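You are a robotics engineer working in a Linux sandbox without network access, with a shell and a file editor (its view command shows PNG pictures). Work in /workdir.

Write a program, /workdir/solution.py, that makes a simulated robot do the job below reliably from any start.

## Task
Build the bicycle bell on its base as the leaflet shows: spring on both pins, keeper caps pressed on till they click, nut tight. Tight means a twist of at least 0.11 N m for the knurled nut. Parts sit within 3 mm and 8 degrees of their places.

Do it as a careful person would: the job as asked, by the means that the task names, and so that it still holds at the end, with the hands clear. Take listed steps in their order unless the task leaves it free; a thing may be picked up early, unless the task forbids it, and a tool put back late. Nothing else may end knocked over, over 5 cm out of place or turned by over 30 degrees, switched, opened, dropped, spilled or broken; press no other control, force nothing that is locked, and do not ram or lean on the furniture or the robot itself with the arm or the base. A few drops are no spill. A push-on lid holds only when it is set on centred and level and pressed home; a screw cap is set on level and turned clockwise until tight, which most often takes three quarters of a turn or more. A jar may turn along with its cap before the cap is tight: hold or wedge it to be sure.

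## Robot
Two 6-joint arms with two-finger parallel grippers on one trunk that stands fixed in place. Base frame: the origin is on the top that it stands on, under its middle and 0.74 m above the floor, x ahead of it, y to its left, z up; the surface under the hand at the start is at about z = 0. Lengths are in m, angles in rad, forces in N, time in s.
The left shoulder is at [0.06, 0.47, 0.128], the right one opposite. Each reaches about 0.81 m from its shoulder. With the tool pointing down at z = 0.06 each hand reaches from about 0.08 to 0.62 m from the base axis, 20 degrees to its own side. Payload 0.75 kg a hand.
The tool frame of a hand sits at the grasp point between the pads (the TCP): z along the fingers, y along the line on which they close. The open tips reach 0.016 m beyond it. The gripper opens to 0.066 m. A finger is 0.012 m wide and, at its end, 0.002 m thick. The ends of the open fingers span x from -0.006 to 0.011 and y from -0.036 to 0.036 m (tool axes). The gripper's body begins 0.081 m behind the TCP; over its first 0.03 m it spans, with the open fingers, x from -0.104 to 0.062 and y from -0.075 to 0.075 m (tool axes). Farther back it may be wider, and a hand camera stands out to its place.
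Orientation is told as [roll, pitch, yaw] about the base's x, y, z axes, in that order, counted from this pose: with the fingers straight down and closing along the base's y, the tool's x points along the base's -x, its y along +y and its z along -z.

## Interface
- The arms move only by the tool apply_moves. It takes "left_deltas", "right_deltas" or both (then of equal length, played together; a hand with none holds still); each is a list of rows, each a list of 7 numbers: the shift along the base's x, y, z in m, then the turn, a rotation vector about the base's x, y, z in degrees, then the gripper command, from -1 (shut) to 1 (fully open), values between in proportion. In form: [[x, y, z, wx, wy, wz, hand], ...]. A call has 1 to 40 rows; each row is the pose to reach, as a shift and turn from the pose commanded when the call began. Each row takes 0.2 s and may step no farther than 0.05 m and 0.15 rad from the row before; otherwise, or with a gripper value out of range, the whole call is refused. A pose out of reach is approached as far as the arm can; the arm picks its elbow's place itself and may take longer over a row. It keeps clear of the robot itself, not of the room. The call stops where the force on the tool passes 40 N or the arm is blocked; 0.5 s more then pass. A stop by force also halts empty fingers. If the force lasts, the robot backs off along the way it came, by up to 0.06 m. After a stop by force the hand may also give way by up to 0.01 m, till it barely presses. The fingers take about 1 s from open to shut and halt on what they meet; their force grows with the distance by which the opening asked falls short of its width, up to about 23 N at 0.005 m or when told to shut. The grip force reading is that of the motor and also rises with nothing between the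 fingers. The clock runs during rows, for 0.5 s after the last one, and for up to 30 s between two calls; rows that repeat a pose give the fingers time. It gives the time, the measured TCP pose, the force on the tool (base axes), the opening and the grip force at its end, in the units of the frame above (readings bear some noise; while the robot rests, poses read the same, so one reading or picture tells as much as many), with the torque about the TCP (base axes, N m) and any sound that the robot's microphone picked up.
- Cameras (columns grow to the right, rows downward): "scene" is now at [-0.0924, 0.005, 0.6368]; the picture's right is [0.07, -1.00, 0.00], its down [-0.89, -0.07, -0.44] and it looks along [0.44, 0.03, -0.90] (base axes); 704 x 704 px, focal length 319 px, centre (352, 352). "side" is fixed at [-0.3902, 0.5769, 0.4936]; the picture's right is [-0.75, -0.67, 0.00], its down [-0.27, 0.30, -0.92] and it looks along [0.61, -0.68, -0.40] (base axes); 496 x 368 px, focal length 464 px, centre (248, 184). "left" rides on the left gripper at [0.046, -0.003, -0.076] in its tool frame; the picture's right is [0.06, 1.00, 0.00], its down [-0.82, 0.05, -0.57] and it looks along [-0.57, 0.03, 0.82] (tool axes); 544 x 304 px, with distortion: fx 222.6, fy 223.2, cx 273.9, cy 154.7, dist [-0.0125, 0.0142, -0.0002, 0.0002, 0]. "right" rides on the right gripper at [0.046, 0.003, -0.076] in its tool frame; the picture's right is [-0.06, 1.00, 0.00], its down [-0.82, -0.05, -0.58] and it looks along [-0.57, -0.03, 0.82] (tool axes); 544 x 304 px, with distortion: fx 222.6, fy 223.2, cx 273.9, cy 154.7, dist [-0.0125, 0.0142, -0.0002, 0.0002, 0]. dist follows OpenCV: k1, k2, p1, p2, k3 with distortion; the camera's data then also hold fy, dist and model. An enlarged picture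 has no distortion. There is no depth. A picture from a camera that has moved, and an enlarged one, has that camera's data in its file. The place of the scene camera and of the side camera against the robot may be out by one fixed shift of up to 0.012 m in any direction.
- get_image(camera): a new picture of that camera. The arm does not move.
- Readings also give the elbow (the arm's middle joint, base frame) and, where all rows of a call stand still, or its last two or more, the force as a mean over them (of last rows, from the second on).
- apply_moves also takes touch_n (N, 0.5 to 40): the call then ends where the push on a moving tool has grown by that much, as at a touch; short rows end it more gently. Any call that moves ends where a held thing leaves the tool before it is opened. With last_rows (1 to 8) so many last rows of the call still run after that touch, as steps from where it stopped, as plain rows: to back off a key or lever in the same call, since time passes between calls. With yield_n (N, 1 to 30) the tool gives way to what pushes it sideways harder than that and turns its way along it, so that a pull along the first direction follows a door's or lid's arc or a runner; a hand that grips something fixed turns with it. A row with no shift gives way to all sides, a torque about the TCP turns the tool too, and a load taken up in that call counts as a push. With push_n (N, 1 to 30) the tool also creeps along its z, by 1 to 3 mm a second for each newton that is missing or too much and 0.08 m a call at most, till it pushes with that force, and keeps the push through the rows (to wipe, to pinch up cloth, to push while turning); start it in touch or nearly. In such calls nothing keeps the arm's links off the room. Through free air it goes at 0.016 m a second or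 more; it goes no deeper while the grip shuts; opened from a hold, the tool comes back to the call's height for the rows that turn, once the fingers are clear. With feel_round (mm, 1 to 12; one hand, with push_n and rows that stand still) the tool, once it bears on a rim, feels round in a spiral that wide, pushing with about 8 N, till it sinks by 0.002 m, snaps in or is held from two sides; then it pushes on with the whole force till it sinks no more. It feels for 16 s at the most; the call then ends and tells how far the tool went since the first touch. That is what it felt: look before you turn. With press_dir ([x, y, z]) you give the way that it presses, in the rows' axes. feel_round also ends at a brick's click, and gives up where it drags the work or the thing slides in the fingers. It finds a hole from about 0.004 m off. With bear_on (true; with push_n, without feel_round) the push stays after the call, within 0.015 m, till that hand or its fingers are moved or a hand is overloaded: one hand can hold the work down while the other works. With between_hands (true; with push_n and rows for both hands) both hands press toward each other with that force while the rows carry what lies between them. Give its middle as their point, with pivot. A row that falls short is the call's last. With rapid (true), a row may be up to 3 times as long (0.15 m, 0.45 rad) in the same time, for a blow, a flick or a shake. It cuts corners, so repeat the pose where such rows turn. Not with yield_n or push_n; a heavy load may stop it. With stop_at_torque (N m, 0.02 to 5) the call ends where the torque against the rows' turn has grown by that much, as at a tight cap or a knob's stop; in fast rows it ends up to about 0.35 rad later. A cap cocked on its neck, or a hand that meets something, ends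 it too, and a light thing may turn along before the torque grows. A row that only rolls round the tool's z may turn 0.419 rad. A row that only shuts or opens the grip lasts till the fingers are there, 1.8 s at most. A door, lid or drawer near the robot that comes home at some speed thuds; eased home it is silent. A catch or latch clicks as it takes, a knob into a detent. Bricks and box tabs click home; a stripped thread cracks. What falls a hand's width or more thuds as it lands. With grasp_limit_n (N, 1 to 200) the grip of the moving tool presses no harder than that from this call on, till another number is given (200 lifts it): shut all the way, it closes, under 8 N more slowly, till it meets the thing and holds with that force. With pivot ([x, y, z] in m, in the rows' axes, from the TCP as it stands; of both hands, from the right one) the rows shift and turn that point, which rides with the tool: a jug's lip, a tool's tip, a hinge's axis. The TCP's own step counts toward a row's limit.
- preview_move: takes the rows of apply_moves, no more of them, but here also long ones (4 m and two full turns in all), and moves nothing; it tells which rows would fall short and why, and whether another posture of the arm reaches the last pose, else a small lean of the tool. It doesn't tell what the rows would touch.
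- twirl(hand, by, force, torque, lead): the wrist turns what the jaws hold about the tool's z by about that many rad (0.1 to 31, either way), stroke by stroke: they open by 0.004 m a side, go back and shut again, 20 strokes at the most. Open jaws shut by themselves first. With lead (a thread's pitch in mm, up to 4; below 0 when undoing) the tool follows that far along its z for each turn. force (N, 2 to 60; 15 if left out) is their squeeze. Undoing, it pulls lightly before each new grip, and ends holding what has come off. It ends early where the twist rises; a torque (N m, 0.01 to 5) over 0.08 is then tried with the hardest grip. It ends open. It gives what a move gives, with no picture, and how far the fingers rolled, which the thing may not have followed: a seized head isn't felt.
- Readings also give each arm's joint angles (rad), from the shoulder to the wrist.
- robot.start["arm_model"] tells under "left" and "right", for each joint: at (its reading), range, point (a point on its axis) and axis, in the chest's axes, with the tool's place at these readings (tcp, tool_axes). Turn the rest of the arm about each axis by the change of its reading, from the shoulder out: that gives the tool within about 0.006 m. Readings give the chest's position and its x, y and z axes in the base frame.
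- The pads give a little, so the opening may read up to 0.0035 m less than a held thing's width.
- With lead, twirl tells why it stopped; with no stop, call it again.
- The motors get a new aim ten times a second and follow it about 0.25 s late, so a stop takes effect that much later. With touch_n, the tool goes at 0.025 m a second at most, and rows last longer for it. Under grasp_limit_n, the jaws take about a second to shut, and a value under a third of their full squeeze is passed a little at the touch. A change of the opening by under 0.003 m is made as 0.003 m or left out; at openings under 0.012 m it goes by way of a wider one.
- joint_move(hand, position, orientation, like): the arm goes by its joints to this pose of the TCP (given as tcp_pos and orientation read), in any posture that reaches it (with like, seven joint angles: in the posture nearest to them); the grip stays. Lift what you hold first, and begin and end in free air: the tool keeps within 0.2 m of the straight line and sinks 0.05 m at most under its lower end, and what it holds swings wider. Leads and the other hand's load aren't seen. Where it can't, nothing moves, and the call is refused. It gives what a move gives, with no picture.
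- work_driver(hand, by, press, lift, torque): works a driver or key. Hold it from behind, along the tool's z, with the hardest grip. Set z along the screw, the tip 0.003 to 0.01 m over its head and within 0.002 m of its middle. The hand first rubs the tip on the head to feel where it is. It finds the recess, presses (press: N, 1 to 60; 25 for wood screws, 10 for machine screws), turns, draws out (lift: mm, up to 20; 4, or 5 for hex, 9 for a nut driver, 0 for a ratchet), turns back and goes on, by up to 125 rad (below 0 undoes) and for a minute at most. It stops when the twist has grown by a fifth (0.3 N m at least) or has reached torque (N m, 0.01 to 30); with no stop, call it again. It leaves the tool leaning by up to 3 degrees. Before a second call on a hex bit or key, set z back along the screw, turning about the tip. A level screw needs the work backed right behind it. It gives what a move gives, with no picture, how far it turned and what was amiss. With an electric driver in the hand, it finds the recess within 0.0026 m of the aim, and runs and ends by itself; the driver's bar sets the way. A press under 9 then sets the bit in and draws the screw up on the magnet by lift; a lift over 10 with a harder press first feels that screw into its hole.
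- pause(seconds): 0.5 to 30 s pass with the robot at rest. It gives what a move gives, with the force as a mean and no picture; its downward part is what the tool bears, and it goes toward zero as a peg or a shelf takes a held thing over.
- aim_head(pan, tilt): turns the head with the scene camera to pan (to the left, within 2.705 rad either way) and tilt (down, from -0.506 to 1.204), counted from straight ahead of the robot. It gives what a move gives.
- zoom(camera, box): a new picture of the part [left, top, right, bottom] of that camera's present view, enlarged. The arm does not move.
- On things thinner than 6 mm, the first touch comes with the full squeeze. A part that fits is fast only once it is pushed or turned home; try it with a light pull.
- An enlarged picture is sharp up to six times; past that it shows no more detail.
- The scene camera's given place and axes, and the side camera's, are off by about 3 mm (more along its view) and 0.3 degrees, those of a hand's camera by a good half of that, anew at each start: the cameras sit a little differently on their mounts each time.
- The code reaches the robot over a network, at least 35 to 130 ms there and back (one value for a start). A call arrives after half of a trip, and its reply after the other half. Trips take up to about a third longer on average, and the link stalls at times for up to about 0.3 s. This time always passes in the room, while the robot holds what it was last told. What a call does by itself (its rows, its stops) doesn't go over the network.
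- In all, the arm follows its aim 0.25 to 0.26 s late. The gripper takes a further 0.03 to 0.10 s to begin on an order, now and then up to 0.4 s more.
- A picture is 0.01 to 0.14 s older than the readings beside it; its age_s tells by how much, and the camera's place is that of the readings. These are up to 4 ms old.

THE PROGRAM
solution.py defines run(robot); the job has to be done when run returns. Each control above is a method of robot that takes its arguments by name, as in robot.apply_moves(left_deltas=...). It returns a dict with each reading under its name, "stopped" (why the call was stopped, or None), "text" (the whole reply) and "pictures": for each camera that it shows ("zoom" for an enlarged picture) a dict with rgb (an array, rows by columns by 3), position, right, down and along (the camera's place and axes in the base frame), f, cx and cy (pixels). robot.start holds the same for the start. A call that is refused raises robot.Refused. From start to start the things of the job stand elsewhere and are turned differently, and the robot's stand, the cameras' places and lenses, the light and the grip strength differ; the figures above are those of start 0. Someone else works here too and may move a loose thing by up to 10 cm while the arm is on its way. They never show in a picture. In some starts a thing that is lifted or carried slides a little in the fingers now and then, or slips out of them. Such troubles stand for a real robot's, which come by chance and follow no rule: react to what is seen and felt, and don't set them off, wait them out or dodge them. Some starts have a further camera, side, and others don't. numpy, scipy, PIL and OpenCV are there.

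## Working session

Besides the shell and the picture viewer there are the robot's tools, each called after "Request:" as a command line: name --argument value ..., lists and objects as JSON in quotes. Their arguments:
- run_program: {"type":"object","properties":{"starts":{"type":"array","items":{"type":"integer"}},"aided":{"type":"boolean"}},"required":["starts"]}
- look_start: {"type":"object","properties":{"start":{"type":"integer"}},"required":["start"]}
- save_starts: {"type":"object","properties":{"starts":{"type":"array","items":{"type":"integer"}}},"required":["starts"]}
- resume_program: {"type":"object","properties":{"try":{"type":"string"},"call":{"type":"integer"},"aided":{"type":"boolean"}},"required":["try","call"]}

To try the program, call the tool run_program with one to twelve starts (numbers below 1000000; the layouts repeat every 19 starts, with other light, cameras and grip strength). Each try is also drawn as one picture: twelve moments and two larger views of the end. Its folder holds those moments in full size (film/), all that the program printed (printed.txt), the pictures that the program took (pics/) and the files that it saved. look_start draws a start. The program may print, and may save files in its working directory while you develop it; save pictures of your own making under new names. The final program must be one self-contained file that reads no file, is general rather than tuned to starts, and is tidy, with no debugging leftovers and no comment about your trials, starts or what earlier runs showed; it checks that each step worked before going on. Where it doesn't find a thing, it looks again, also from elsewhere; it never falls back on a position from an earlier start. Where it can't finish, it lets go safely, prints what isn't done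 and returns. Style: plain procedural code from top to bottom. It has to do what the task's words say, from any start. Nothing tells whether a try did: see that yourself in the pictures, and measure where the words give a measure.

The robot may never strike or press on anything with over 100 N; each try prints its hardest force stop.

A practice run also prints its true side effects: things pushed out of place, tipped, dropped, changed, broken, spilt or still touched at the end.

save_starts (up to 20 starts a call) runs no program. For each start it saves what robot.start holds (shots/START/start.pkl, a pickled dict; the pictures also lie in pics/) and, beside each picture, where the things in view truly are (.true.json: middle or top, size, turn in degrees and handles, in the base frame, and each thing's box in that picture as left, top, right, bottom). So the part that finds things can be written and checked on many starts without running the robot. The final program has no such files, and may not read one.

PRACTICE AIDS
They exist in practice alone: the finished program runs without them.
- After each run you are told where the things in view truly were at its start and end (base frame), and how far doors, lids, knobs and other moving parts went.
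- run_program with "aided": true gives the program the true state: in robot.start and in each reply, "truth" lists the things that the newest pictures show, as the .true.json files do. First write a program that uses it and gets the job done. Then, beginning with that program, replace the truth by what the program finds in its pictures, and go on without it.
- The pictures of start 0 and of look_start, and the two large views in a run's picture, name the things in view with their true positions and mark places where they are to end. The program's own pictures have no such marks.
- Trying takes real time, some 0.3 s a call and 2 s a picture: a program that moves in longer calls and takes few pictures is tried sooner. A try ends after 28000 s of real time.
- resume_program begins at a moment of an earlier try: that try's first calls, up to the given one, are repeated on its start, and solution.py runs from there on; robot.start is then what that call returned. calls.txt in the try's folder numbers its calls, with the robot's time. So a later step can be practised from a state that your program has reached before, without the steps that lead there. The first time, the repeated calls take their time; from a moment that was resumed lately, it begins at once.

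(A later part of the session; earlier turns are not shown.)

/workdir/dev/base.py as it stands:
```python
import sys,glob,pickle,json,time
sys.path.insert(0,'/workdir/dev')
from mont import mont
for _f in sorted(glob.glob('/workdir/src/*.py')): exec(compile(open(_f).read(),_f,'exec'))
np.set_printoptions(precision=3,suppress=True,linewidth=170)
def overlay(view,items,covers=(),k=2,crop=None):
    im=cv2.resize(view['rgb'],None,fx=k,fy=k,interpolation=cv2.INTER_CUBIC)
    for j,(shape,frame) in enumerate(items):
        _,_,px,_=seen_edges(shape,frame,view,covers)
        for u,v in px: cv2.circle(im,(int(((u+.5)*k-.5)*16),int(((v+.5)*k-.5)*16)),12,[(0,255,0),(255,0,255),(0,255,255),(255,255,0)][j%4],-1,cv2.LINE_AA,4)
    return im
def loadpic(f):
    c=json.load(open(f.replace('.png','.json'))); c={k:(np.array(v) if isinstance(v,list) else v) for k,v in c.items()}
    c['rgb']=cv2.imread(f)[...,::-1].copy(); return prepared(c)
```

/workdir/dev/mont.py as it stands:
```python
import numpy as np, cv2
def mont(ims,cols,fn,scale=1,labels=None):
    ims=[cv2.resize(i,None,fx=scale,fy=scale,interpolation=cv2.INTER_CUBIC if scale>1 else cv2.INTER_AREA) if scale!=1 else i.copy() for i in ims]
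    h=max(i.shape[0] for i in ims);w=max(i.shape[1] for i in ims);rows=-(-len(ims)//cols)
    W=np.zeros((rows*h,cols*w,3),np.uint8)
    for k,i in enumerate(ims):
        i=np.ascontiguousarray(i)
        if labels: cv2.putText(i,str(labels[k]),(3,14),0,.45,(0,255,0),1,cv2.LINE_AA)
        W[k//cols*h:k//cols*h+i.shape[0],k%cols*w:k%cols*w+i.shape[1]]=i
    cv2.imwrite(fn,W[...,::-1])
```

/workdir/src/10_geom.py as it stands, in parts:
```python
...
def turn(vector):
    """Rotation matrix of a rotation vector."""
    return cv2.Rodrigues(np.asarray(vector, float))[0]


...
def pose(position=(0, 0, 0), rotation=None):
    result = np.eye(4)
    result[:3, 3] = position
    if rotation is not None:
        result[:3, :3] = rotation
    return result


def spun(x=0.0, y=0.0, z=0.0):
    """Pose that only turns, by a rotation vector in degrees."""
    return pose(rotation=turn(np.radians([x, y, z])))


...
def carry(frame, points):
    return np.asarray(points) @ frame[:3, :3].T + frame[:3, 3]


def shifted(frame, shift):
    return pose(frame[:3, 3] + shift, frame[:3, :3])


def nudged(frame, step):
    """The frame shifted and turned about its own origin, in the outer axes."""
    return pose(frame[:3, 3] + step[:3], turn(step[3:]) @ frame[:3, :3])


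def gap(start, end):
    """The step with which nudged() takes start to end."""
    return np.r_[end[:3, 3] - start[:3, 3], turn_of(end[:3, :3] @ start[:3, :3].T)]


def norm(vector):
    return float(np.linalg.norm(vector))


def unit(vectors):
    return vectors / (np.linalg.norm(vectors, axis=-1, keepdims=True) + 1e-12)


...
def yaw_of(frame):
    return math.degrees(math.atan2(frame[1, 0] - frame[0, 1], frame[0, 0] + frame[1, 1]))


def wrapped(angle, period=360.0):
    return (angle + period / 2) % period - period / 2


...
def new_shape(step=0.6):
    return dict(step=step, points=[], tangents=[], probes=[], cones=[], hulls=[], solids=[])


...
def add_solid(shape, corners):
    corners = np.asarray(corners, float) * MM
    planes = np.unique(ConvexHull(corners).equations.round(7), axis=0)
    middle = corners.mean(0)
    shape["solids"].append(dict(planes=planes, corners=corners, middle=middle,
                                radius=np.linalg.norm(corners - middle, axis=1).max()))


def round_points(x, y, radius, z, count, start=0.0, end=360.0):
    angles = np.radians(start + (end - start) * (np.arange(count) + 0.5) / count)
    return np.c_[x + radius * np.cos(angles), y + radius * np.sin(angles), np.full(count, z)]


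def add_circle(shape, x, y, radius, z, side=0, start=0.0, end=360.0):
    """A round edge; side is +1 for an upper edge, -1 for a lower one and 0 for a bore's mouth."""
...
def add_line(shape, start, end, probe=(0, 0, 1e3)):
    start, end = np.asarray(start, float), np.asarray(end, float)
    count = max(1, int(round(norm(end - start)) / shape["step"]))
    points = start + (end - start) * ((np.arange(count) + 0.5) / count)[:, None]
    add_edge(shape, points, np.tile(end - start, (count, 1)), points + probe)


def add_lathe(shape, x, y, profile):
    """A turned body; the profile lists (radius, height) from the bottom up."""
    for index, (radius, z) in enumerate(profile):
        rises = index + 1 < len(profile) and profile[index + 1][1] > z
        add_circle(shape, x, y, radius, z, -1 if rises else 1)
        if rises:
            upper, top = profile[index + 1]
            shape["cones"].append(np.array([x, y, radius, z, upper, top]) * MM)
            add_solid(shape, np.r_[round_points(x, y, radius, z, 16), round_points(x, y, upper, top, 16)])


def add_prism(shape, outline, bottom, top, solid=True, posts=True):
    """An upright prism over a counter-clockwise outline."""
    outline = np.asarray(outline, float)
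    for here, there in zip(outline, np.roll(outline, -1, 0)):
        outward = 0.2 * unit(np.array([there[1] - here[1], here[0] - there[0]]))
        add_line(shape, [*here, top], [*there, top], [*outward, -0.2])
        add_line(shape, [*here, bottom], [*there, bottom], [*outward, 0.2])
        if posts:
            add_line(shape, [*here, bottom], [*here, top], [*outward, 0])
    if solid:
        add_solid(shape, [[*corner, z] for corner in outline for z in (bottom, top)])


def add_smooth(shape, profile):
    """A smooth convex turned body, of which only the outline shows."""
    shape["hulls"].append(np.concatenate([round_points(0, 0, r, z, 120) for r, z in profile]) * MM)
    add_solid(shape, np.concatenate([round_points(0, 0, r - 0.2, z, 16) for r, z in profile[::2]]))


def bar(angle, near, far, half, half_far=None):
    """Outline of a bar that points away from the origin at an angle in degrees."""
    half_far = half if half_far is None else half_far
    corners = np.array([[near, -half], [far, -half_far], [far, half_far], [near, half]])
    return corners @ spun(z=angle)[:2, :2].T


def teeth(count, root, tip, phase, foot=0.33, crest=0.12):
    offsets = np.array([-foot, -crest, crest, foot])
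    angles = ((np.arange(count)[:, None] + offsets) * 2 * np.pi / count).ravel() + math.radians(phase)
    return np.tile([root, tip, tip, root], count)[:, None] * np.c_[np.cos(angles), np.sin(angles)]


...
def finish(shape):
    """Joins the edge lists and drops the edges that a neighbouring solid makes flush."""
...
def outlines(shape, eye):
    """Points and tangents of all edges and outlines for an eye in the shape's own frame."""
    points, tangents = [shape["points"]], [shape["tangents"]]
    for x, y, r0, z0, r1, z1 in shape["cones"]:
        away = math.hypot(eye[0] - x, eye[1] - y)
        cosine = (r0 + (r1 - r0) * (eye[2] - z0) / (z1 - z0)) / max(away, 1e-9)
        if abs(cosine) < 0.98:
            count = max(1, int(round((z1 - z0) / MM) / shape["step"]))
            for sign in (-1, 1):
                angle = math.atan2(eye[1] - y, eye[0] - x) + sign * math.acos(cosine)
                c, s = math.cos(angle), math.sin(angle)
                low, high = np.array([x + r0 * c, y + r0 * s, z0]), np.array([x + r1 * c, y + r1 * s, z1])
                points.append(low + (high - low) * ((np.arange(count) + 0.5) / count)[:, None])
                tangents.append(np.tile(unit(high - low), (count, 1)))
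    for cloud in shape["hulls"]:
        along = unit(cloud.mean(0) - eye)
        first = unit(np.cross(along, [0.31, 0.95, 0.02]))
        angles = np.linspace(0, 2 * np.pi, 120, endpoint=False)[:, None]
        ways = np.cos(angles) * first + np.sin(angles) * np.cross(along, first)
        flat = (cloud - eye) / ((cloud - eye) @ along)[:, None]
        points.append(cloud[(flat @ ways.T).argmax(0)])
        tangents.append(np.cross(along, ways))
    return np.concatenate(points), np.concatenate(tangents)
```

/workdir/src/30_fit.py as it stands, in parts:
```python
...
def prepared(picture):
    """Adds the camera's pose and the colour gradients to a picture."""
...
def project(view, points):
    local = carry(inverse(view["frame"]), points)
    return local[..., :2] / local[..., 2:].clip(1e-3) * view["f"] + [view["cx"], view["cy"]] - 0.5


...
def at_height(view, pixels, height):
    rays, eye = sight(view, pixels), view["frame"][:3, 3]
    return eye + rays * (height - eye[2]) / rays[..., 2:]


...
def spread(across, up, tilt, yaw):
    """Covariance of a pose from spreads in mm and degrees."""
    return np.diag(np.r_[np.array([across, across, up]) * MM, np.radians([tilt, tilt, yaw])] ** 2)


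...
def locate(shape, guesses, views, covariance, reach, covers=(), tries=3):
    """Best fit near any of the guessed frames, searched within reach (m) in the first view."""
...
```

View /workdir/pics/a.png

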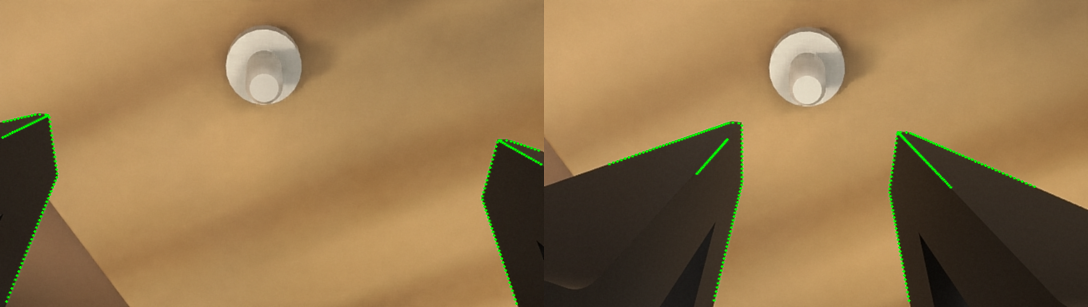

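```bash
cd /workdir; python3 - <<'EOF'
s=open('src/10_geom.py').read()
s=s.replace('''shape["cones"].append(np.array([x, y, radius, z, upper, top]) * MM)''','''shape["cones"].append((np.eye(3), *np.array([x, y, radius, z, upper, top]) * MM))''')
s=s.replace('''def add_prism(''','''def add_tube(shape, radius, start, end, z):
    """A cylinder that lies along x."""
    axes = np.array([[0, 1, 0], [0, 0, 1], [1, 0, 0]], float)
    shape["cones"].append((axes, *np.array([0, z, radius, start, radius, end]) * MM))
    add_solid(shape, np.r_[round_points(0, z, radius, start, 12), round_points(0, z, radius, end, 12)] @ axes)


def add_prism(''')
s=s.replace('''    for x, y, r0, z0, r1, z1 in shape["cones"]:
        away = math.hypot(eye[0] - x, eye[1] - y)
        cosine = (r0 + (r1 - r0) * (eye[2] - z0) / (z1 - z0)) / max(away, 1e-9)''','''    for axes, x, y, r0, z0, r1, z1 in shape["cones"]:
        ex, ey, ez = axes @ eye
        cosine = (r0 + (r1 - r0) * (ez - z0) / (z1 - z0)) / max(math.hypot(ex - x, ey - y), 1e-9)''')
s=s.replace('math.atan2(eye[1] - y, eye[0] - x)','math.atan2(ey - y, ex - x)')
s=s.replace('''np.array([x + r0 * c, y + r0 * s, z0]), np.array([x + r1 * c, y + r1 * s, z1])''','''np.array([[x + r0 * c, y + r0 * s, z0], [x + r1 * c, y + r1 * s, z1]]) @ axes''')
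s=s.replace('''def teeth(''','''def box(left, right, front, back):
    return [[left, front], [right, front], [right, back], [left, back]]


def teeth(''')
open('src/10_geom.py','w').write(s)
EOF
cat > src/20_shapes.py <<'EOF'
# The bell's frame: origin in the middle of the dish's floor, x toward the stand's blue block.
DISH_HEIGHT = 78 * MM
LEVER_PIN, GEAR_PIN, SPRING_PIN = (-23.0, -2.0), (0.0, 20.5), (17.0, -20.0)


def add_pin(shape, x, y, radius, bottom, top):
    add_lathe(shape, x, y, [(radius, bottom), (radius, top - 1.5), (radius / 2, top)])


def add_dish(shape):
    add_lathe(shape, 0, 0, [(37, -3), (37, 0)])
    start, end = 230.0, 545.0
    for radius, z in ((37, 4), (35.5, 4), (35.5, 0)):
        add_circle(shape, 0, 0, radius, z, 0, start, end)
    angles = np.linspace(start, end, 19)
    for first, second in zip(angles, angles[1:]):
        feet = [bar(angle, 0, radius, 0)[1] for angle in (first, second) for radius in (35.95, 37.3)]
        add_solid(shape, [[*foot, z] for foot in feet for z in (-0.5, 4)])
    for angle in (start, end):
        inner, outer = bar(angle, 35.5, 37, 0)[:2]
        add_line(shape, [*inner, 4], [*outer, 4])
        add_line(shape, [*outer, 0], [*outer, 4])
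    add_lathe(shape, 0, 0, [(4.5, 0), (4.5, 32.3), (4.0, 33)])
    add_lathe(shape, 0, 0, [(2.5, 33), (2.5, 50.7), (1.5, 51.9)])
    add_pin(shape, *LEVER_PIN, 2.0, 0, 9.2)
    add_pin(shape, *GEAR_PIN, 2.0, 0, 9.2)
    add_lathe(shape, *SPRING_PIN, [(3.6, 0), (3.6, 2.6)])
    add_pin(shape, *SPRING_PIN, 1.5, 2.6, 8.5)


def dish_shape():
    shape = new_shape(0.9)
    add_dish(shape)
    return finish(shape)


def stand_shape():
    shape = new_shape(1.5)
    add_dish(shape)
    add_tube(shape, 11, -42, 80, -16)
    add_prism(shape, box(51, 73, -17, 17), -72, -1)
    add_prism(shape, box(23, 101, -44, 44), -78, -72)
    for x, y in box(30, 94, -37, 37):
        add_lathe(shape, x, y, [(4.3, -72), (4.3, -71.5)])
    return finish(shape)


def lever_shape():
    shape = new_shape(0.6)
    add_lathe(shape, 0, 0, [(6, 0), (6, 8.5)])
    add_circle(shape, 0, 0, 2.2, 8.5)
    for angle, length in ((228.0, 35.2), (295.1, 17.0)):
        outline = bar(angle, 0, length, 3.85)
        add_prism(shape, outline, 0, 2.5, posts=False)
        add_lathe(shape, *outline[1:3].mean(0), [(3.85, 0), (3.85, 2.5)])
    add_pin(shape, *bar(295.1, 0, 17.0, 0)[1], 1.5, 2.5, 8.5)
    add_prism(shape, bar(54.1, 3, 26.8, 0.8, 6.7), 0, 2.5, posts=False)
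    add_prism(shape, bar(228.0, 31.7, 48.6, 2.4), 1.0, 16)
    return finish(shape)


def spring_shape():
    shape = new_shape(0.4)
    for x in (-16.6, 16.6):
        add_circle(shape, x, 0, 3.3, 0.4)
        add_circle(shape, x, 0, 2.25, 0.4)
        add_solid(shape, np.r_[round_points(x, 0, 3.3, -0.4, 12), round_points(x, 0, 3.3, 0.4, 12)])
    add_tube(shape, 2.8, -11, 11, 0)
    return finish(shape)


def gear_shape():
    shape = new_shape(0.5)
    add_prism(shape, teeth(22, 11.3, 13.0, 0, 0.4, 0.13), 4.0, 8.5, solid=False, posts=False)
    add_circle(shape, 0, 0, 2.2, 8.5)
    add_solid(shape, np.r_[round_points(0, 0, 12, 4.3, 22), round_points(0, 0, 12, 8.5, 22)])
    add_solid(shape, np.r_[round_points(0, 0, 5, 0, 12), round_points(0, 0, 5, 4.3, 12)])
    return finish(shape)


def rotor_shape():
    shape = new_shape(0.6)
    add_solid(shape, np.r_[round_points(0, 0, 7.3, 0, 12), round_points(0, 0, 7.3, 9, 12)])
    add_lathe(shape, 0, 0, [(7, 9), (7, 26)])
    add_circle(shape, 0, 0, 4.8, 26)
    add_prism(shape, bar(0, -21, 21, 4), 10.5, 13.5, posts=False)
    for x in (-21, 21):
        add_lathe(shape, x, 0, [(7.5, 10.5), (7.5, 13.5)])
        add_lathe(shape, x, 0, [(2.7, 13.5), (2.7, 17.5)])
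        add_pin(shape, x, 0, 2.0, 17.5, 23)
    return finish(shape)


def ring_shape():
    shape = new_shape(0.5)
    add_lathe(shape, 0, 0, [(9, 0.3), (9, 2.7), (8.7, 3)])
    add_circle(shape, 0, 0, 3.5, 3)
    return finish(shape)


def cap_shape():
    shape = new_shape(0.4)
    add_lathe(shape, 0, 0, [(6, 0), (6, 7), (5, 8)])
    return finish(shape)


def dome_shape():
    shape = new_shape(0.8)
    add_smooth(shape, [(40, 0)] + [(40 * math.cos(a), 3 + 23 * math.sin(a))
                                   for a in np.radians([0, 10, 20, 30, 40, 50, 60, 73])])
    add_lathe(shape, 0, 0, [(12, 25), (12, 34), (11, 35)])
    add_circle(shape, 0, 0, 2.8, 35)
    return finish(shape)


def nut_shape():
    shape = new_shape(0.5)
    add_lathe(shape, 0, 0, [(8, 0), (8, 9)])
    add_smooth(shape, [(7.4 * math.cos(a), 9 + 4.8 * math.sin(a)) for a in np.radians([0, 15, 30, 45, 60, 75, 88])])
    return finish(shape)


def finger_corners(opening, side, back):
    """The corners of a finger's cross-section so many mm behind its tip, in the grip frame."""
    inner, outer = opening / MM / 2 + 0.1 * back, opening / MM / 2 + 1.75 + 0.42 * back
    near, far = 4.92 + 0.21 * back, -4.92 - 0.37 * back
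    return np.array([[x, side * y, -back] for x, y in ((near, inner), (near, outer), (far, outer), (far, inner))])


def fingers_shape(opening):
    """Both fingers in the grip frame: the tool's axes, with the origin midway between the tips."""
    shape = new_shape(0.7)
    for side in (-1, 1):
        tip, middle = finger_corners(opening, side, 0), finger_corners(opening, side, 26)
        for index in range(4):
            add_line(shape, tip[index], tip[index - 1])
            add_line(shape, tip[index], middle[index])
        add_solid(shape, np.r_[tip, finger_corners(opening, side, 70)])
    return finish(shape)

EOF
cat > src/40_arm.py <<'EOF'
# ---------------------------------------------------------------- moving the arms
# Friction lets each joint rest anywhere within a dead band around its command. Each hand keeps an
# estimate of the middle and the half width of these bands and leads its commands by them.

JOINTS = [0, 1, 3, 4, 5, 6]
DOWN = np.diag([-1.0, 1.0, -1.0])
FULL_OPENING = 0.066
BANDS = np.array([3.3, 19.0, 10.0, 16.0, 4.5, 3.3]) * 1e-3


def new_hand(robot, name):
    model, chest = robot.start["arm_model"][name], np.array(robot.start["chest position"])
    side = 1 if name == "left" else -1
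    along = unit(np.array([-0.574, 0.0343 * side, 0.818]))
    right = unit(np.cross(np.cross(along, [0.0595 * side, 0.998, 0]), along))
    hand = dict(
        robot=robot, name=name, side=side, grip=1.0, lean=np.eye(3), tips=np.array([0, 0, 0.016]),
        zero=np.array(model["at"])[JOINTS], limits=np.array(model["range"])[JOINTS],
        pivots=np.array(model["point"])[JOINTS] + chest, axes=unit(np.array(model["axis"])[JOINTS]),
        home=pose(np.array(model["tcp"]) + chest, Rotation.from_matrix(np.array(model["tool_axes"]).T).as_matrix()),
        mount=pose([0.0464, -0.0028 * side, -0.0757 - 0.0005 * side], np.array([right, np.cross(along, right), along]).T),
        friction=np.c_[np.zeros(6), BANDS],
        doubt=np.array([np.diag([0.006 ** 2, (0.3 * band) ** 2]) for band in BANDS]))
    take_readings(hand, robot.start)
    hand["command"] = hand["read"].copy()
    return hand


def forward(hand, angles):
    """Tool pose and Jacobian at these joint angles."""
    frame, axes, pivots = np.eye(4), [], []
    for axis, pivot, angle in zip(hand["axes"], hand["pivots"], angles - hand["zero"]):
        axes.append(frame[:3, :3] @ axis)
        pivots.append(carry(frame, pivot))
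        rotation = turn(axis * angle)
        frame = frame @ pose(pivot - rotation @ pivot, rotation)
    frame = frame @ hand["home"]
    return frame, np.c_[np.cross(axes, frame[:3, 3] - pivots), axes].T


def solve_arm(hand, target, angles):
    """Joint angles for a tool pose, sought from the given ones, and whether they reach it."""
    for _ in range(25):
        frame, jacobian = forward(hand, angles)
        miss = gap(frame, target)
        if np.abs(miss).max() < 2e-6:
            return angles, True
        step = np.linalg.solve(jacobian.T @ jacobian + 1e-6 * np.eye(6), jacobian.T @ miss)
        angles = angles + step / max(1.0, np.abs(step).max() / 0.5)
    return angles, False


def take_readings(hand, reply):
    name = hand["name"]
    hand["read"] = pose(reply[name + "_tcp_pos"],
                        Rotation.from_euler("xyz", reply[name + "_orientation"]).as_matrix() @ DOWN)
    hand["angles"] = solve_arm(hand, hand["read"], np.array(reply[name + "_joint angles"])[JOINTS])[0]
    hand["opening"] = reply[name + "_gripper_width"]
    hand["force"] = np.array(reply[name + "_ft_force"])
    hand["reply"] = reply


def grip_frame(hand):
    """Where the middle of the fingertips is, with the hand's true lean."""
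    return pose(hand["read"][:3, 3], hand["lean"] @ hand["read"][:3, :3]) @ pose(hand["tips"])


def as_read(hand, frame):
    """The tool pose that the readings show when the fingertips are at this frame."""
    tool = frame @ pose(-hand["tips"])
    return pose(tool[:3, 3], hand["lean"].T @ tool[:3, :3])


def send(hand, commands, **options):
    """Plays commanded tool poses, with as many rows between them as the step limits need."""
    poses, last = [], hand["command"]
    for command in commands:
        step = gap(last, command)
        count = max(1, math.ceil(norm(step[:3]) / 0.035), math.ceil(norm(step[3:]) / 0.14))
        poses += [nudged(last, step * (index + 1) / count) for index in range(count)]
        last = command
    while poses:
        steps = np.array([gap(hand["command"], item) for item in poses[:40]])
        count = len(steps) if np.linalg.norm(steps[:, 3:], axis=1).max() < 2.8 else 19
        rows = np.c_[steps[:count, :3], np.degrees(steps[:count, 3:]), np.full(count, hand["grip"])]
        reply = hand["robot"].apply_moves(**{hand["name"] + "_deltas": rows.tolist()}, **options)
        hand["command"], poses = poses[count - 1], poses[count:]
        take_readings(hand, reply)
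        if reply["stopped"]:
            lose_command(hand)
            break
    return hand["reply"]


def lose_command(hand):
    """After a call that left the command somewhere unknown, starts again from the readings."""
    hand["command"] = forward(hand, hand["angles"] + hand["friction"][:, 0])[0]
    hand["doubt"][:, 0, 0] += BANDS ** 2


def learn_friction(hand, before, asked, pushed):
    """Updates the dead bands from how far each joint stayed behind its last command."""
    moved, trail = hand["angles"] - before, pushed - hand["angles"]
    for joint in range(6):
        state, doubt = hand["friction"][joint], hand["doubt"][joint]
        doubt += np.diag([0.0003 ** 2 + (0.01 * norm(moved)) ** 2, (0.02 * BANDS[joint]) ** 2])
        if abs(moved[joint]) > 0.001:
            way = np.sign(asked[joint] if abs(moved[joint]) > 0.03 else moved[joint])
            seen, noise = trail[joint], 0.0006
        elif abs(asked[joint]) > 0.0008:
            way = np.sign(asked[joint])
            seen, noise = trail[joint] + way * 0.5 * math.sqrt(doubt.trace()), 0.0006
        else:
            continue
        slope = np.array([1.0, way])
        gain = doubt @ slope / (slope @ doubt @ slope + noise ** 2)
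        state += gain * (seen - slope @ state)
        state[1] = np.clip(state[1], 0.25 * BANDS[joint], 3 * BANDS[joint])
        if abs(moved[joint]) > 0.001:
            doubt -= np.outer(gain, slope @ doubt)


def glide(hand, frame, pace=0.01, learn=True):
    """Moves the fingertips straight to a nearby frame, by at most pace (m) a row, and slackens there."""
    start, before = hand["read"], hand["angles"]
    step = gap(start, as_read(hand, frame))
    count = max(1, math.ceil(norm(step[:3]) / pace), math.ceil(norm(step[3:]) / 0.1))
    middle, band = hand["friction"].T
    path = [before]
    for index in range(count):
        path.append(solve_arm(hand, nudged(start, step * (index + 1) / count), path[-1])[0])
    ways = np.clip(np.diff(path, axis=0) * count / 0.0005, -1, 1)
    pushes = [before + middle + 0.8 * ways[0] * band] * (count > 1) + list(path[1:] + middle + ways * band)
    reply = send(hand, [forward(hand, angles)[0] for angles in pushes + pushes[-1:] * 2 + [path[-1] + middle]])
    if learn and not reply["stopped"]:
        learn_friction(hand, before, (path[-1] - path[-2]) * count, pushes[-1])


def settle(hand, frame, within=0.25 * MM, tries=6, pace=0.01):
    """Brings the fingertips to a frame by the readings. Tells whether they got there."""
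    for _ in range(tries):
        miss = gap(grip_frame(hand), frame)
        if norm(miss[:3] * [1, 1, 0.6]) < within and norm(miss[3:]) < 0.004 + 12 * within:
            return True
        glide(hand, frame, pace)
    return norm(gap(grip_frame(hand), frame)[:3]) < 2 * within

EOF
cat > dev/rec.py <<'EOF'
import pickle,time
class Rec:
    """wraps robot, records calls (without pictures)"""
    def __init__(s,r): s.r=r; s.start=r.start; s.Refused=r.Refused; s.log=[]; s.n=0
    def __getattr__(s,n):
        def f(**k):
            x=getattr(s.r,n)(**k); s.n+=1
            s.log.append((n,k,{a:b for a,b in x.items() if a!='pictures'})); return x
        return f
EOF
cat > solution.py <<'EOF'
exec(open('/workdir/dev/base.py').read())
from rec import Rec
def run(robot):
    robot=Rec(robot); H={n:new_hand(robot,n) for n in('left','right')}; out=dict(truth=robot.start['truth'],start={k:v for k,v in robot.start.items() if k!='pictures'},pics=[],steps=[])
    for h in H.values(): send(h,[pose([h['read'][0,3],h['read'][1,3],.3],DOWN),pose([.26,.47*h['side'],.28],DOWN)])
    sc=prepared(robot.zoom(camera='scene',box=[0,0,704,704])['pictures']['zoom'])
    def zoom(cam,box,tag):
        p=robot.zoom(camera=cam,box=[float(b) for b in box])['pictures']['zoom']; out['pics'].append((tag,p)); return prepared(p)
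    out['pics'].append(('all',{k:sc[k] for k in('rgb','position','right','down','along','f','cx','cy')}))
    for y in (.3,0,-.3):
        u,v=project(sc,[.23,y,0]); r=sc['f']*.36; zoom('scene',[u-r,v-r,u+r,v+r],'tile')
    im=sc['smooth']; m=((im[...,2]>1.5*im[...,0]+8)&(im[...,2]>1.25*im[...,1])).astype(np.uint8)
    n,lab,st,ce=cv2.connectedComponentsWithStats(m); X=at_height(sc,ce,.06)
    ok=[i for i in range(1,n) if abs(X[i,1])<.25 and 0.05<X[i,0]<.42]; i=max(ok,key=lambda i:st[i,4])
    u,v=ce[i]; z=zoom('scene',[u-59,v-59,u+59,v+59],'stand'); S=stand_shape()
    B,m,_=locate(S,[pose([*X[i,:2],.078])@spun(z=a)@pose([-.062,0,0]) for a in range(0,360,6) if abs(wrapped(a-90,180))<35],[z],spread(5,3,.3,3),.02)
    print('scene base',B[:3,3],yaw_of(B),round(m,2)); out['B']=B
    D=dish_shape(); rng=np.random.default_rng(1)
    for name,yaws in (('left',(-85,-20)),('right',(85,20))):
        h=H[name]
        for yaw in yaws:
            R=spun(z=yaw)[:3,:3]@DOWN; F=pose(B[:3,3]+[0,0,.06]+R@[-.028,0,0],R)
            send(h,[as_read(h,pose([*F[:2,3],.22],R))]*2); settle(h,F,1*MM,2)
            w=zoom(name,[274-150,25,274+150,195],'dish'); G,m,C=locate(D,[B],[w],spread(5,5,3,3),.03)
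            print(name,yaw,'dish-scene',gap(B,G)[:3]*1e3,np.degrees(gap(B,G)[3:]),round(m,2))
            out['steps'].append(('dish',name,h['angles'],h['read'],G))
            if abs(yaw)>50:
                res=[]
                for k in range(7):
                    F=shifted(F,np.array([*rng.normal(0,1.5 if k%2 else .5,2),[0,4,0,-6,0,8,-6][k]])*MM); e=[]
                    for _ in range(3):
                        glide(h,F,.003); e.append(norm(gap(grip_frame(h),F)[:3])*1e3)
                        out['steps'].append(('glide',name,h['angles'],h['read'],h['command'],robot.n))
                    res.append(np.round(e,2))
                print('  err',*res); print('  fr',h['friction'].T*1e3)
        send(h,[shifted(h['command'],[0,0,.1]),pose([.26,.47*h['side'],.28],DOWN)])
    out['log']=robot.log; pickle.dump(out,open('out.pkl','wb'))
EOF
```

```text
(no output)
```

Request:
run_program --starts '[15,1,8]' --aided true

```text
start 15: the program ran to its end; ended at 134 s after 72 calls; force stops 21, the hardest at 69 N; side effects: none; picture: runs/007_start15/film.png
truly, at the start (base frame, m): thumb lever middle [0.382, 0.352, 0.032], turned -90.0 degrees; return spring middle [0.388, 0.255, 0.025], turned -90.0 degrees; step gear middle [0.294, 0.36, 0.027], turned -90.0 degrees; bell rotor middle [0.198, 0.298, 0.013], turned 67.0 degrees; striker ring middle [0.137, -0.14, 0.025], turned -68.0 degrees; striker ring middle [0.158, -0.191, 0.025], turned -68.0 degrees; bell dome middle [0.284, -0.313, 0.018], turned 30.0 degrees; keeper cap middle [0.177, -0.237, 0.024], turned -68.0 degrees; keeper cap middle [0.194, -0.279, 0.024], turned -68.0 degrees; knurled nut middle [0.345, -0.034, 0.007], turned 125.0 degrees; dome board middle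 [0.215, -0.184, 0.013], turned -68.0 degrees; gear board middle [0.344, 0.305, 0.016], turned -90.0 degrees; leaflet middle [0.61, 0.091, 0.133], turned -100.0 degrees
truly, at the end (base frame, m): thumb lever middle [0.382, 0.352, 0.032], turned -90.0 degrees; return spring middle [0.388, 0.255, 0.025], turned -90.0 degrees; step gear middle [0.294, 0.36, 0.027], turned -90.0 degrees; bell rotor middle [0.198, 0.298, 0.013], turned 67.0 degrees; striker ring middle [0.149, -0.153, 0.025], turned -74.0 degrees; striker ring middle [0.172, -0.201, 0.022], turned -71.0 degrees; bell dome middle [0.29, -0.332, 0.018], turned 34.0 degrees; keeper cap middle [0.183, -0.252, 0.024], turned -73.0 degrees; keeper cap middle [0.193, -0.297, 0.024], turned -75.0 degrees; knurled nut middle [0.345, -0.034, 0.007], turned 125.0 degrees; stock pack middle [0.722, -0.87, 0.03], turned -82.0 degrees; gear board middle [0.344, 0.305, 0.016], turned -90.0 degrees
scene base [0.32  0.087 0.076] -89.67359845404913 0.44
left -85 dish-scene [-2.217 -0.456  0.845] [-0.434  0.55  -0.411] 0.73
  err [8.27 2.39 3.07] [0.75 1.11 0.85] [0.84 1.71 1.86] [1.03 0.73 0.9 ] [1.39 1.47 0.57] [1.43 1.06 1.02] [1.62 1.45 1.27]
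  fr [[  7.178 -20.232   4.214 -17.392 -12.847   9.411]
 [  2.664  11.978   4.029   4.      1.125   1.085]]
left -20 dish-scene [-0.844  0.62   1.577] [-0.542  0.516 -0.347] 0.76
right 85 dish-scene [0. 0. 0.] [0. 0. 0.] 0.0
  err [440.19 438.58 437.17] [437.46 436.53 436.08] [435.3  434.97 434.91] [432.73 432.62 432.56] [433.13 433.1  433.04] [431.26 431.16 431.05] [429.01 428.92 428.72]
  fr [[   90.397  1627.585 -3067.901   -38.352  1407.344  -247.072]
 [    2.447    57.       30.       17.651     8.698     4.258]]
right 20 dish-scene [0. 0. 0.] [0. 0. 0.] 0.0

start 1: the program ran to its end; ended at 313 s after 113 calls; force stops 6, the hardest at 61 N; side effects: none; picture: runs/007_start1/film.png
truly, at the start (base frame, m): thumb lever middle [0.282, 0.262, 0.032], turned -93.0 degrees; return spring middle [0.283, 0.164, 0.025], turned -93.0 degrees; step gear middle [0.194, 0.275, 0.027], turned -93.0 degrees; bell rotor middle [0.345, 0.164, 0.014], turned 32.0 degrees; striker ring middle [0.224, -0.167, 0.025], turned -93.0 degrees; striker ring middle [0.222, -0.222, 0.025], turned -93.0 degrees; bell dome middle [0.377, 0.04, 0.021], turned -176.0 degrees; keeper cap middle [0.22, -0.272, 0.024], turned -93.0 degrees; keeper cap middle [0.218, -0.317, 0.024], turned -93.0 degrees; knurled nut middle [0.241, -0.015, 0.007], turned 176.0 degrees; gear board middle [0.241, 0.217, 0.016], turned -93.0 degrees; dome board middle [0.276, -0.24, 0.013], turned -93.0 degrees; leaflet middle [0.615, 0.144, 0.133], turned -81.0 degrees
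truly, at the end (base frame, m): thumb lever middle [0.23, 0.064, 0.031], turned -79.0 degrees; return spring middle [0.2, -0.041, 0.017], turned -142.0 degrees; step gear middle [0.165, 0.117, 0.027], turned -123.0 degrees; bell rotor middle [0.369, 0.172, 0.008], turned 86.0 degrees; striker ring middle [0.225, -0.168, 0.025], turned -92.0 degrees; striker ring middle [0.223, -0.223, 0.025], turned -92.0 degrees; bell dome middle [0.377, 0.04, 0.021], turned -176.0 degrees; keeper cap middle [0.221, -0.273, 0.024], turned -92.0 degrees; keeper cap middle [0.22, -0.318, 0.024], turned -92.0 degrees; knurled nut middle [0.249, -0.06, 0.007], turned -111.0 degrees; gear board middle [0.181, 0.045, 0.016], turned -120.0 degrees; leaflet middle [0.615, 0.144, 0.133], turned -81.0 degrees; dome board middle [0.278, -0.24, 0.013], turned -92.0 degrees
scene base [0.32  0.04  0.076] -89.66664500325558 0.46
left -85 dish-scene [-1.546 -0.476  4.025] [-0.181 -0.152  1.707] 0.74
  err [4.22 6.91 3.7 ] [2.97 3.   1.22] [1.27 1.57 1.09] [12.6   2.38  1.22] [1.87 0.93 1.2 ] [2.39 9.04 2.73] [4.83 6.91 0.68]
  fr [[ 14.057  33.455 -78.386 -20.341  17.62  -17.962]
 [  2.477  22.516   2.952   4.      1.639   1.082]]
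left -20 dish-scene [-3.426 -1.343  4.109] [-0.208  0.065  1.593] 0.77
right 85 dish-scene [0. 0. 0.] [0. 0. 0.] 0.0
  err [344.95 472.97 431.15] [327.31 154.81 153.03] [291.59 286.41 123.92] [149.33 138.51 101.74] [115.15  81.58  83.96] [128.94  73.61  78.82] [ 71.81 194.87 269.67]
  fr [[ -1416.17    7373.934 -15971.367   -520.363  10014.768  -2123.269]
 [     2.44       6.354     30.         4.531     13.5        4.458]]
right 20 dish-scene [0. 0. 0.] [0. 0. 0.] 0.0

start 8: the program ran to its end; ended at 139 s after 69 calls; force stops 24, the hardest at 51 N; side effects: none; picture: runs/007_start8/film.png
truly, at the start (base frame, m): thumb lever middle [0.206, -0.214, 0.032], turned 86.0 degrees; return spring middle [0.205, -0.117, 0.025], turned 86.0 degrees; step gear middle [0.293, -0.227, 0.027], turned 86.0 degrees; bell rotor middle [0.312, -0.09, 0.027], turned 136.0 degrees; striker ring middle [0.239, 0.114, 0.025], turned 75.0 degrees; striker ring middle [0.253, 0.167, 0.025], turned 75.0 degrees; bell dome middle [0.343, 0.182, 0.018], turned -159.0 degrees; keeper cap middle [0.266, 0.215, 0.024], turned 75.0 degrees; keeper cap middle [0.278, 0.259, 0.024], turned 75.0 degrees; knurled nut middle [0.066, -0.037, 0.007], turned -174.0 degrees; gear board middle [0.247, -0.169, 0.016], turned 86.0 degrees; dome board middle [0.204, 0.196, 0.013], turned 75.0 degrees
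truly, at the end (base frame, m): thumb lever middle [0.206, -0.214, 0.032], turned 86.0 degrees; return spring middle [0.205, -0.117, 0.025], turned 86.0 degrees; step gear middle [0.293, -0.227, 0.027], turned 86.0 degrees; bell rotor middle [0.312, -0.09, 0.027], turned 136.0 degrees; striker ring middle [0.239, 0.114, 0.025], turned 75.0 degrees; striker ring middle [0.253, 0.167, 0.025], turned 75.0 degrees; bell dome middle [0.343, 0.182, 0.018], turned -159.0 degrees; keeper cap middle [0.266, 0.215, 0.024], turned 75.0 degrees; keeper cap middle [0.278, 0.259, 0.024], turned 75.0 degrees; knurled nut middle [0.066, -0.037, 0.007], turned -174.0 degrees; gear board middle [0.247, -0.169, 0.016], turned 86.0 degrees; dome board middle [0.204, 0.196, 0.013], turned 75.0 degrees; leaflet middle [-0.209, 0.045, 0.133], turned 76.0 degrees
scene base [ 0.133 -0.04   0.075] 89.78413032074383 0.54
left -85 dish-scene [-2.283  1.198  3.117] [0.42  0.291 2.659] 0.74
  err [11.33  8.91  6.18] [18.55 19.47 15.38] [13.07 13.51  9.97] [3.64 0.53 1.33] [1.12 0.76 1.51] [7.58 3.86 3.3 ] [4.1  3.86 2.6 ]
  fr [[  19.984  338.532 -689.192  -18.838  326.392  -50.57 ]
 [   1.889    4.75     2.5      4.       1.125    1.679]]
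left -20 dish-scene [-1.526  0.829  2.671] [0.445 0.276 2.652] 0.72
right 85 dish-scene [ 16.181 -13.024  -0.536] [ 1.917 -4.011 -7.07 ] 0.12
  err [186.9  185.65 183.65] [181.31 179.5  178.05] [176.42 175.42 174.83] [174.99 174.25 172.94] [170.23 170.1  170.35] [168.88 169.56 165.86] [166.04 162.79 162.7 ]
  fr [[ 481.302  337.799 -263.276   88.308   25.117 -245.974]
 [   6.629   55.596   19.22    23.279    9.853    9.9  ]]
right 20 dish-scene [10.001 -3.953 -8.059] [-1.265  2.029  0.499] 0.31
```

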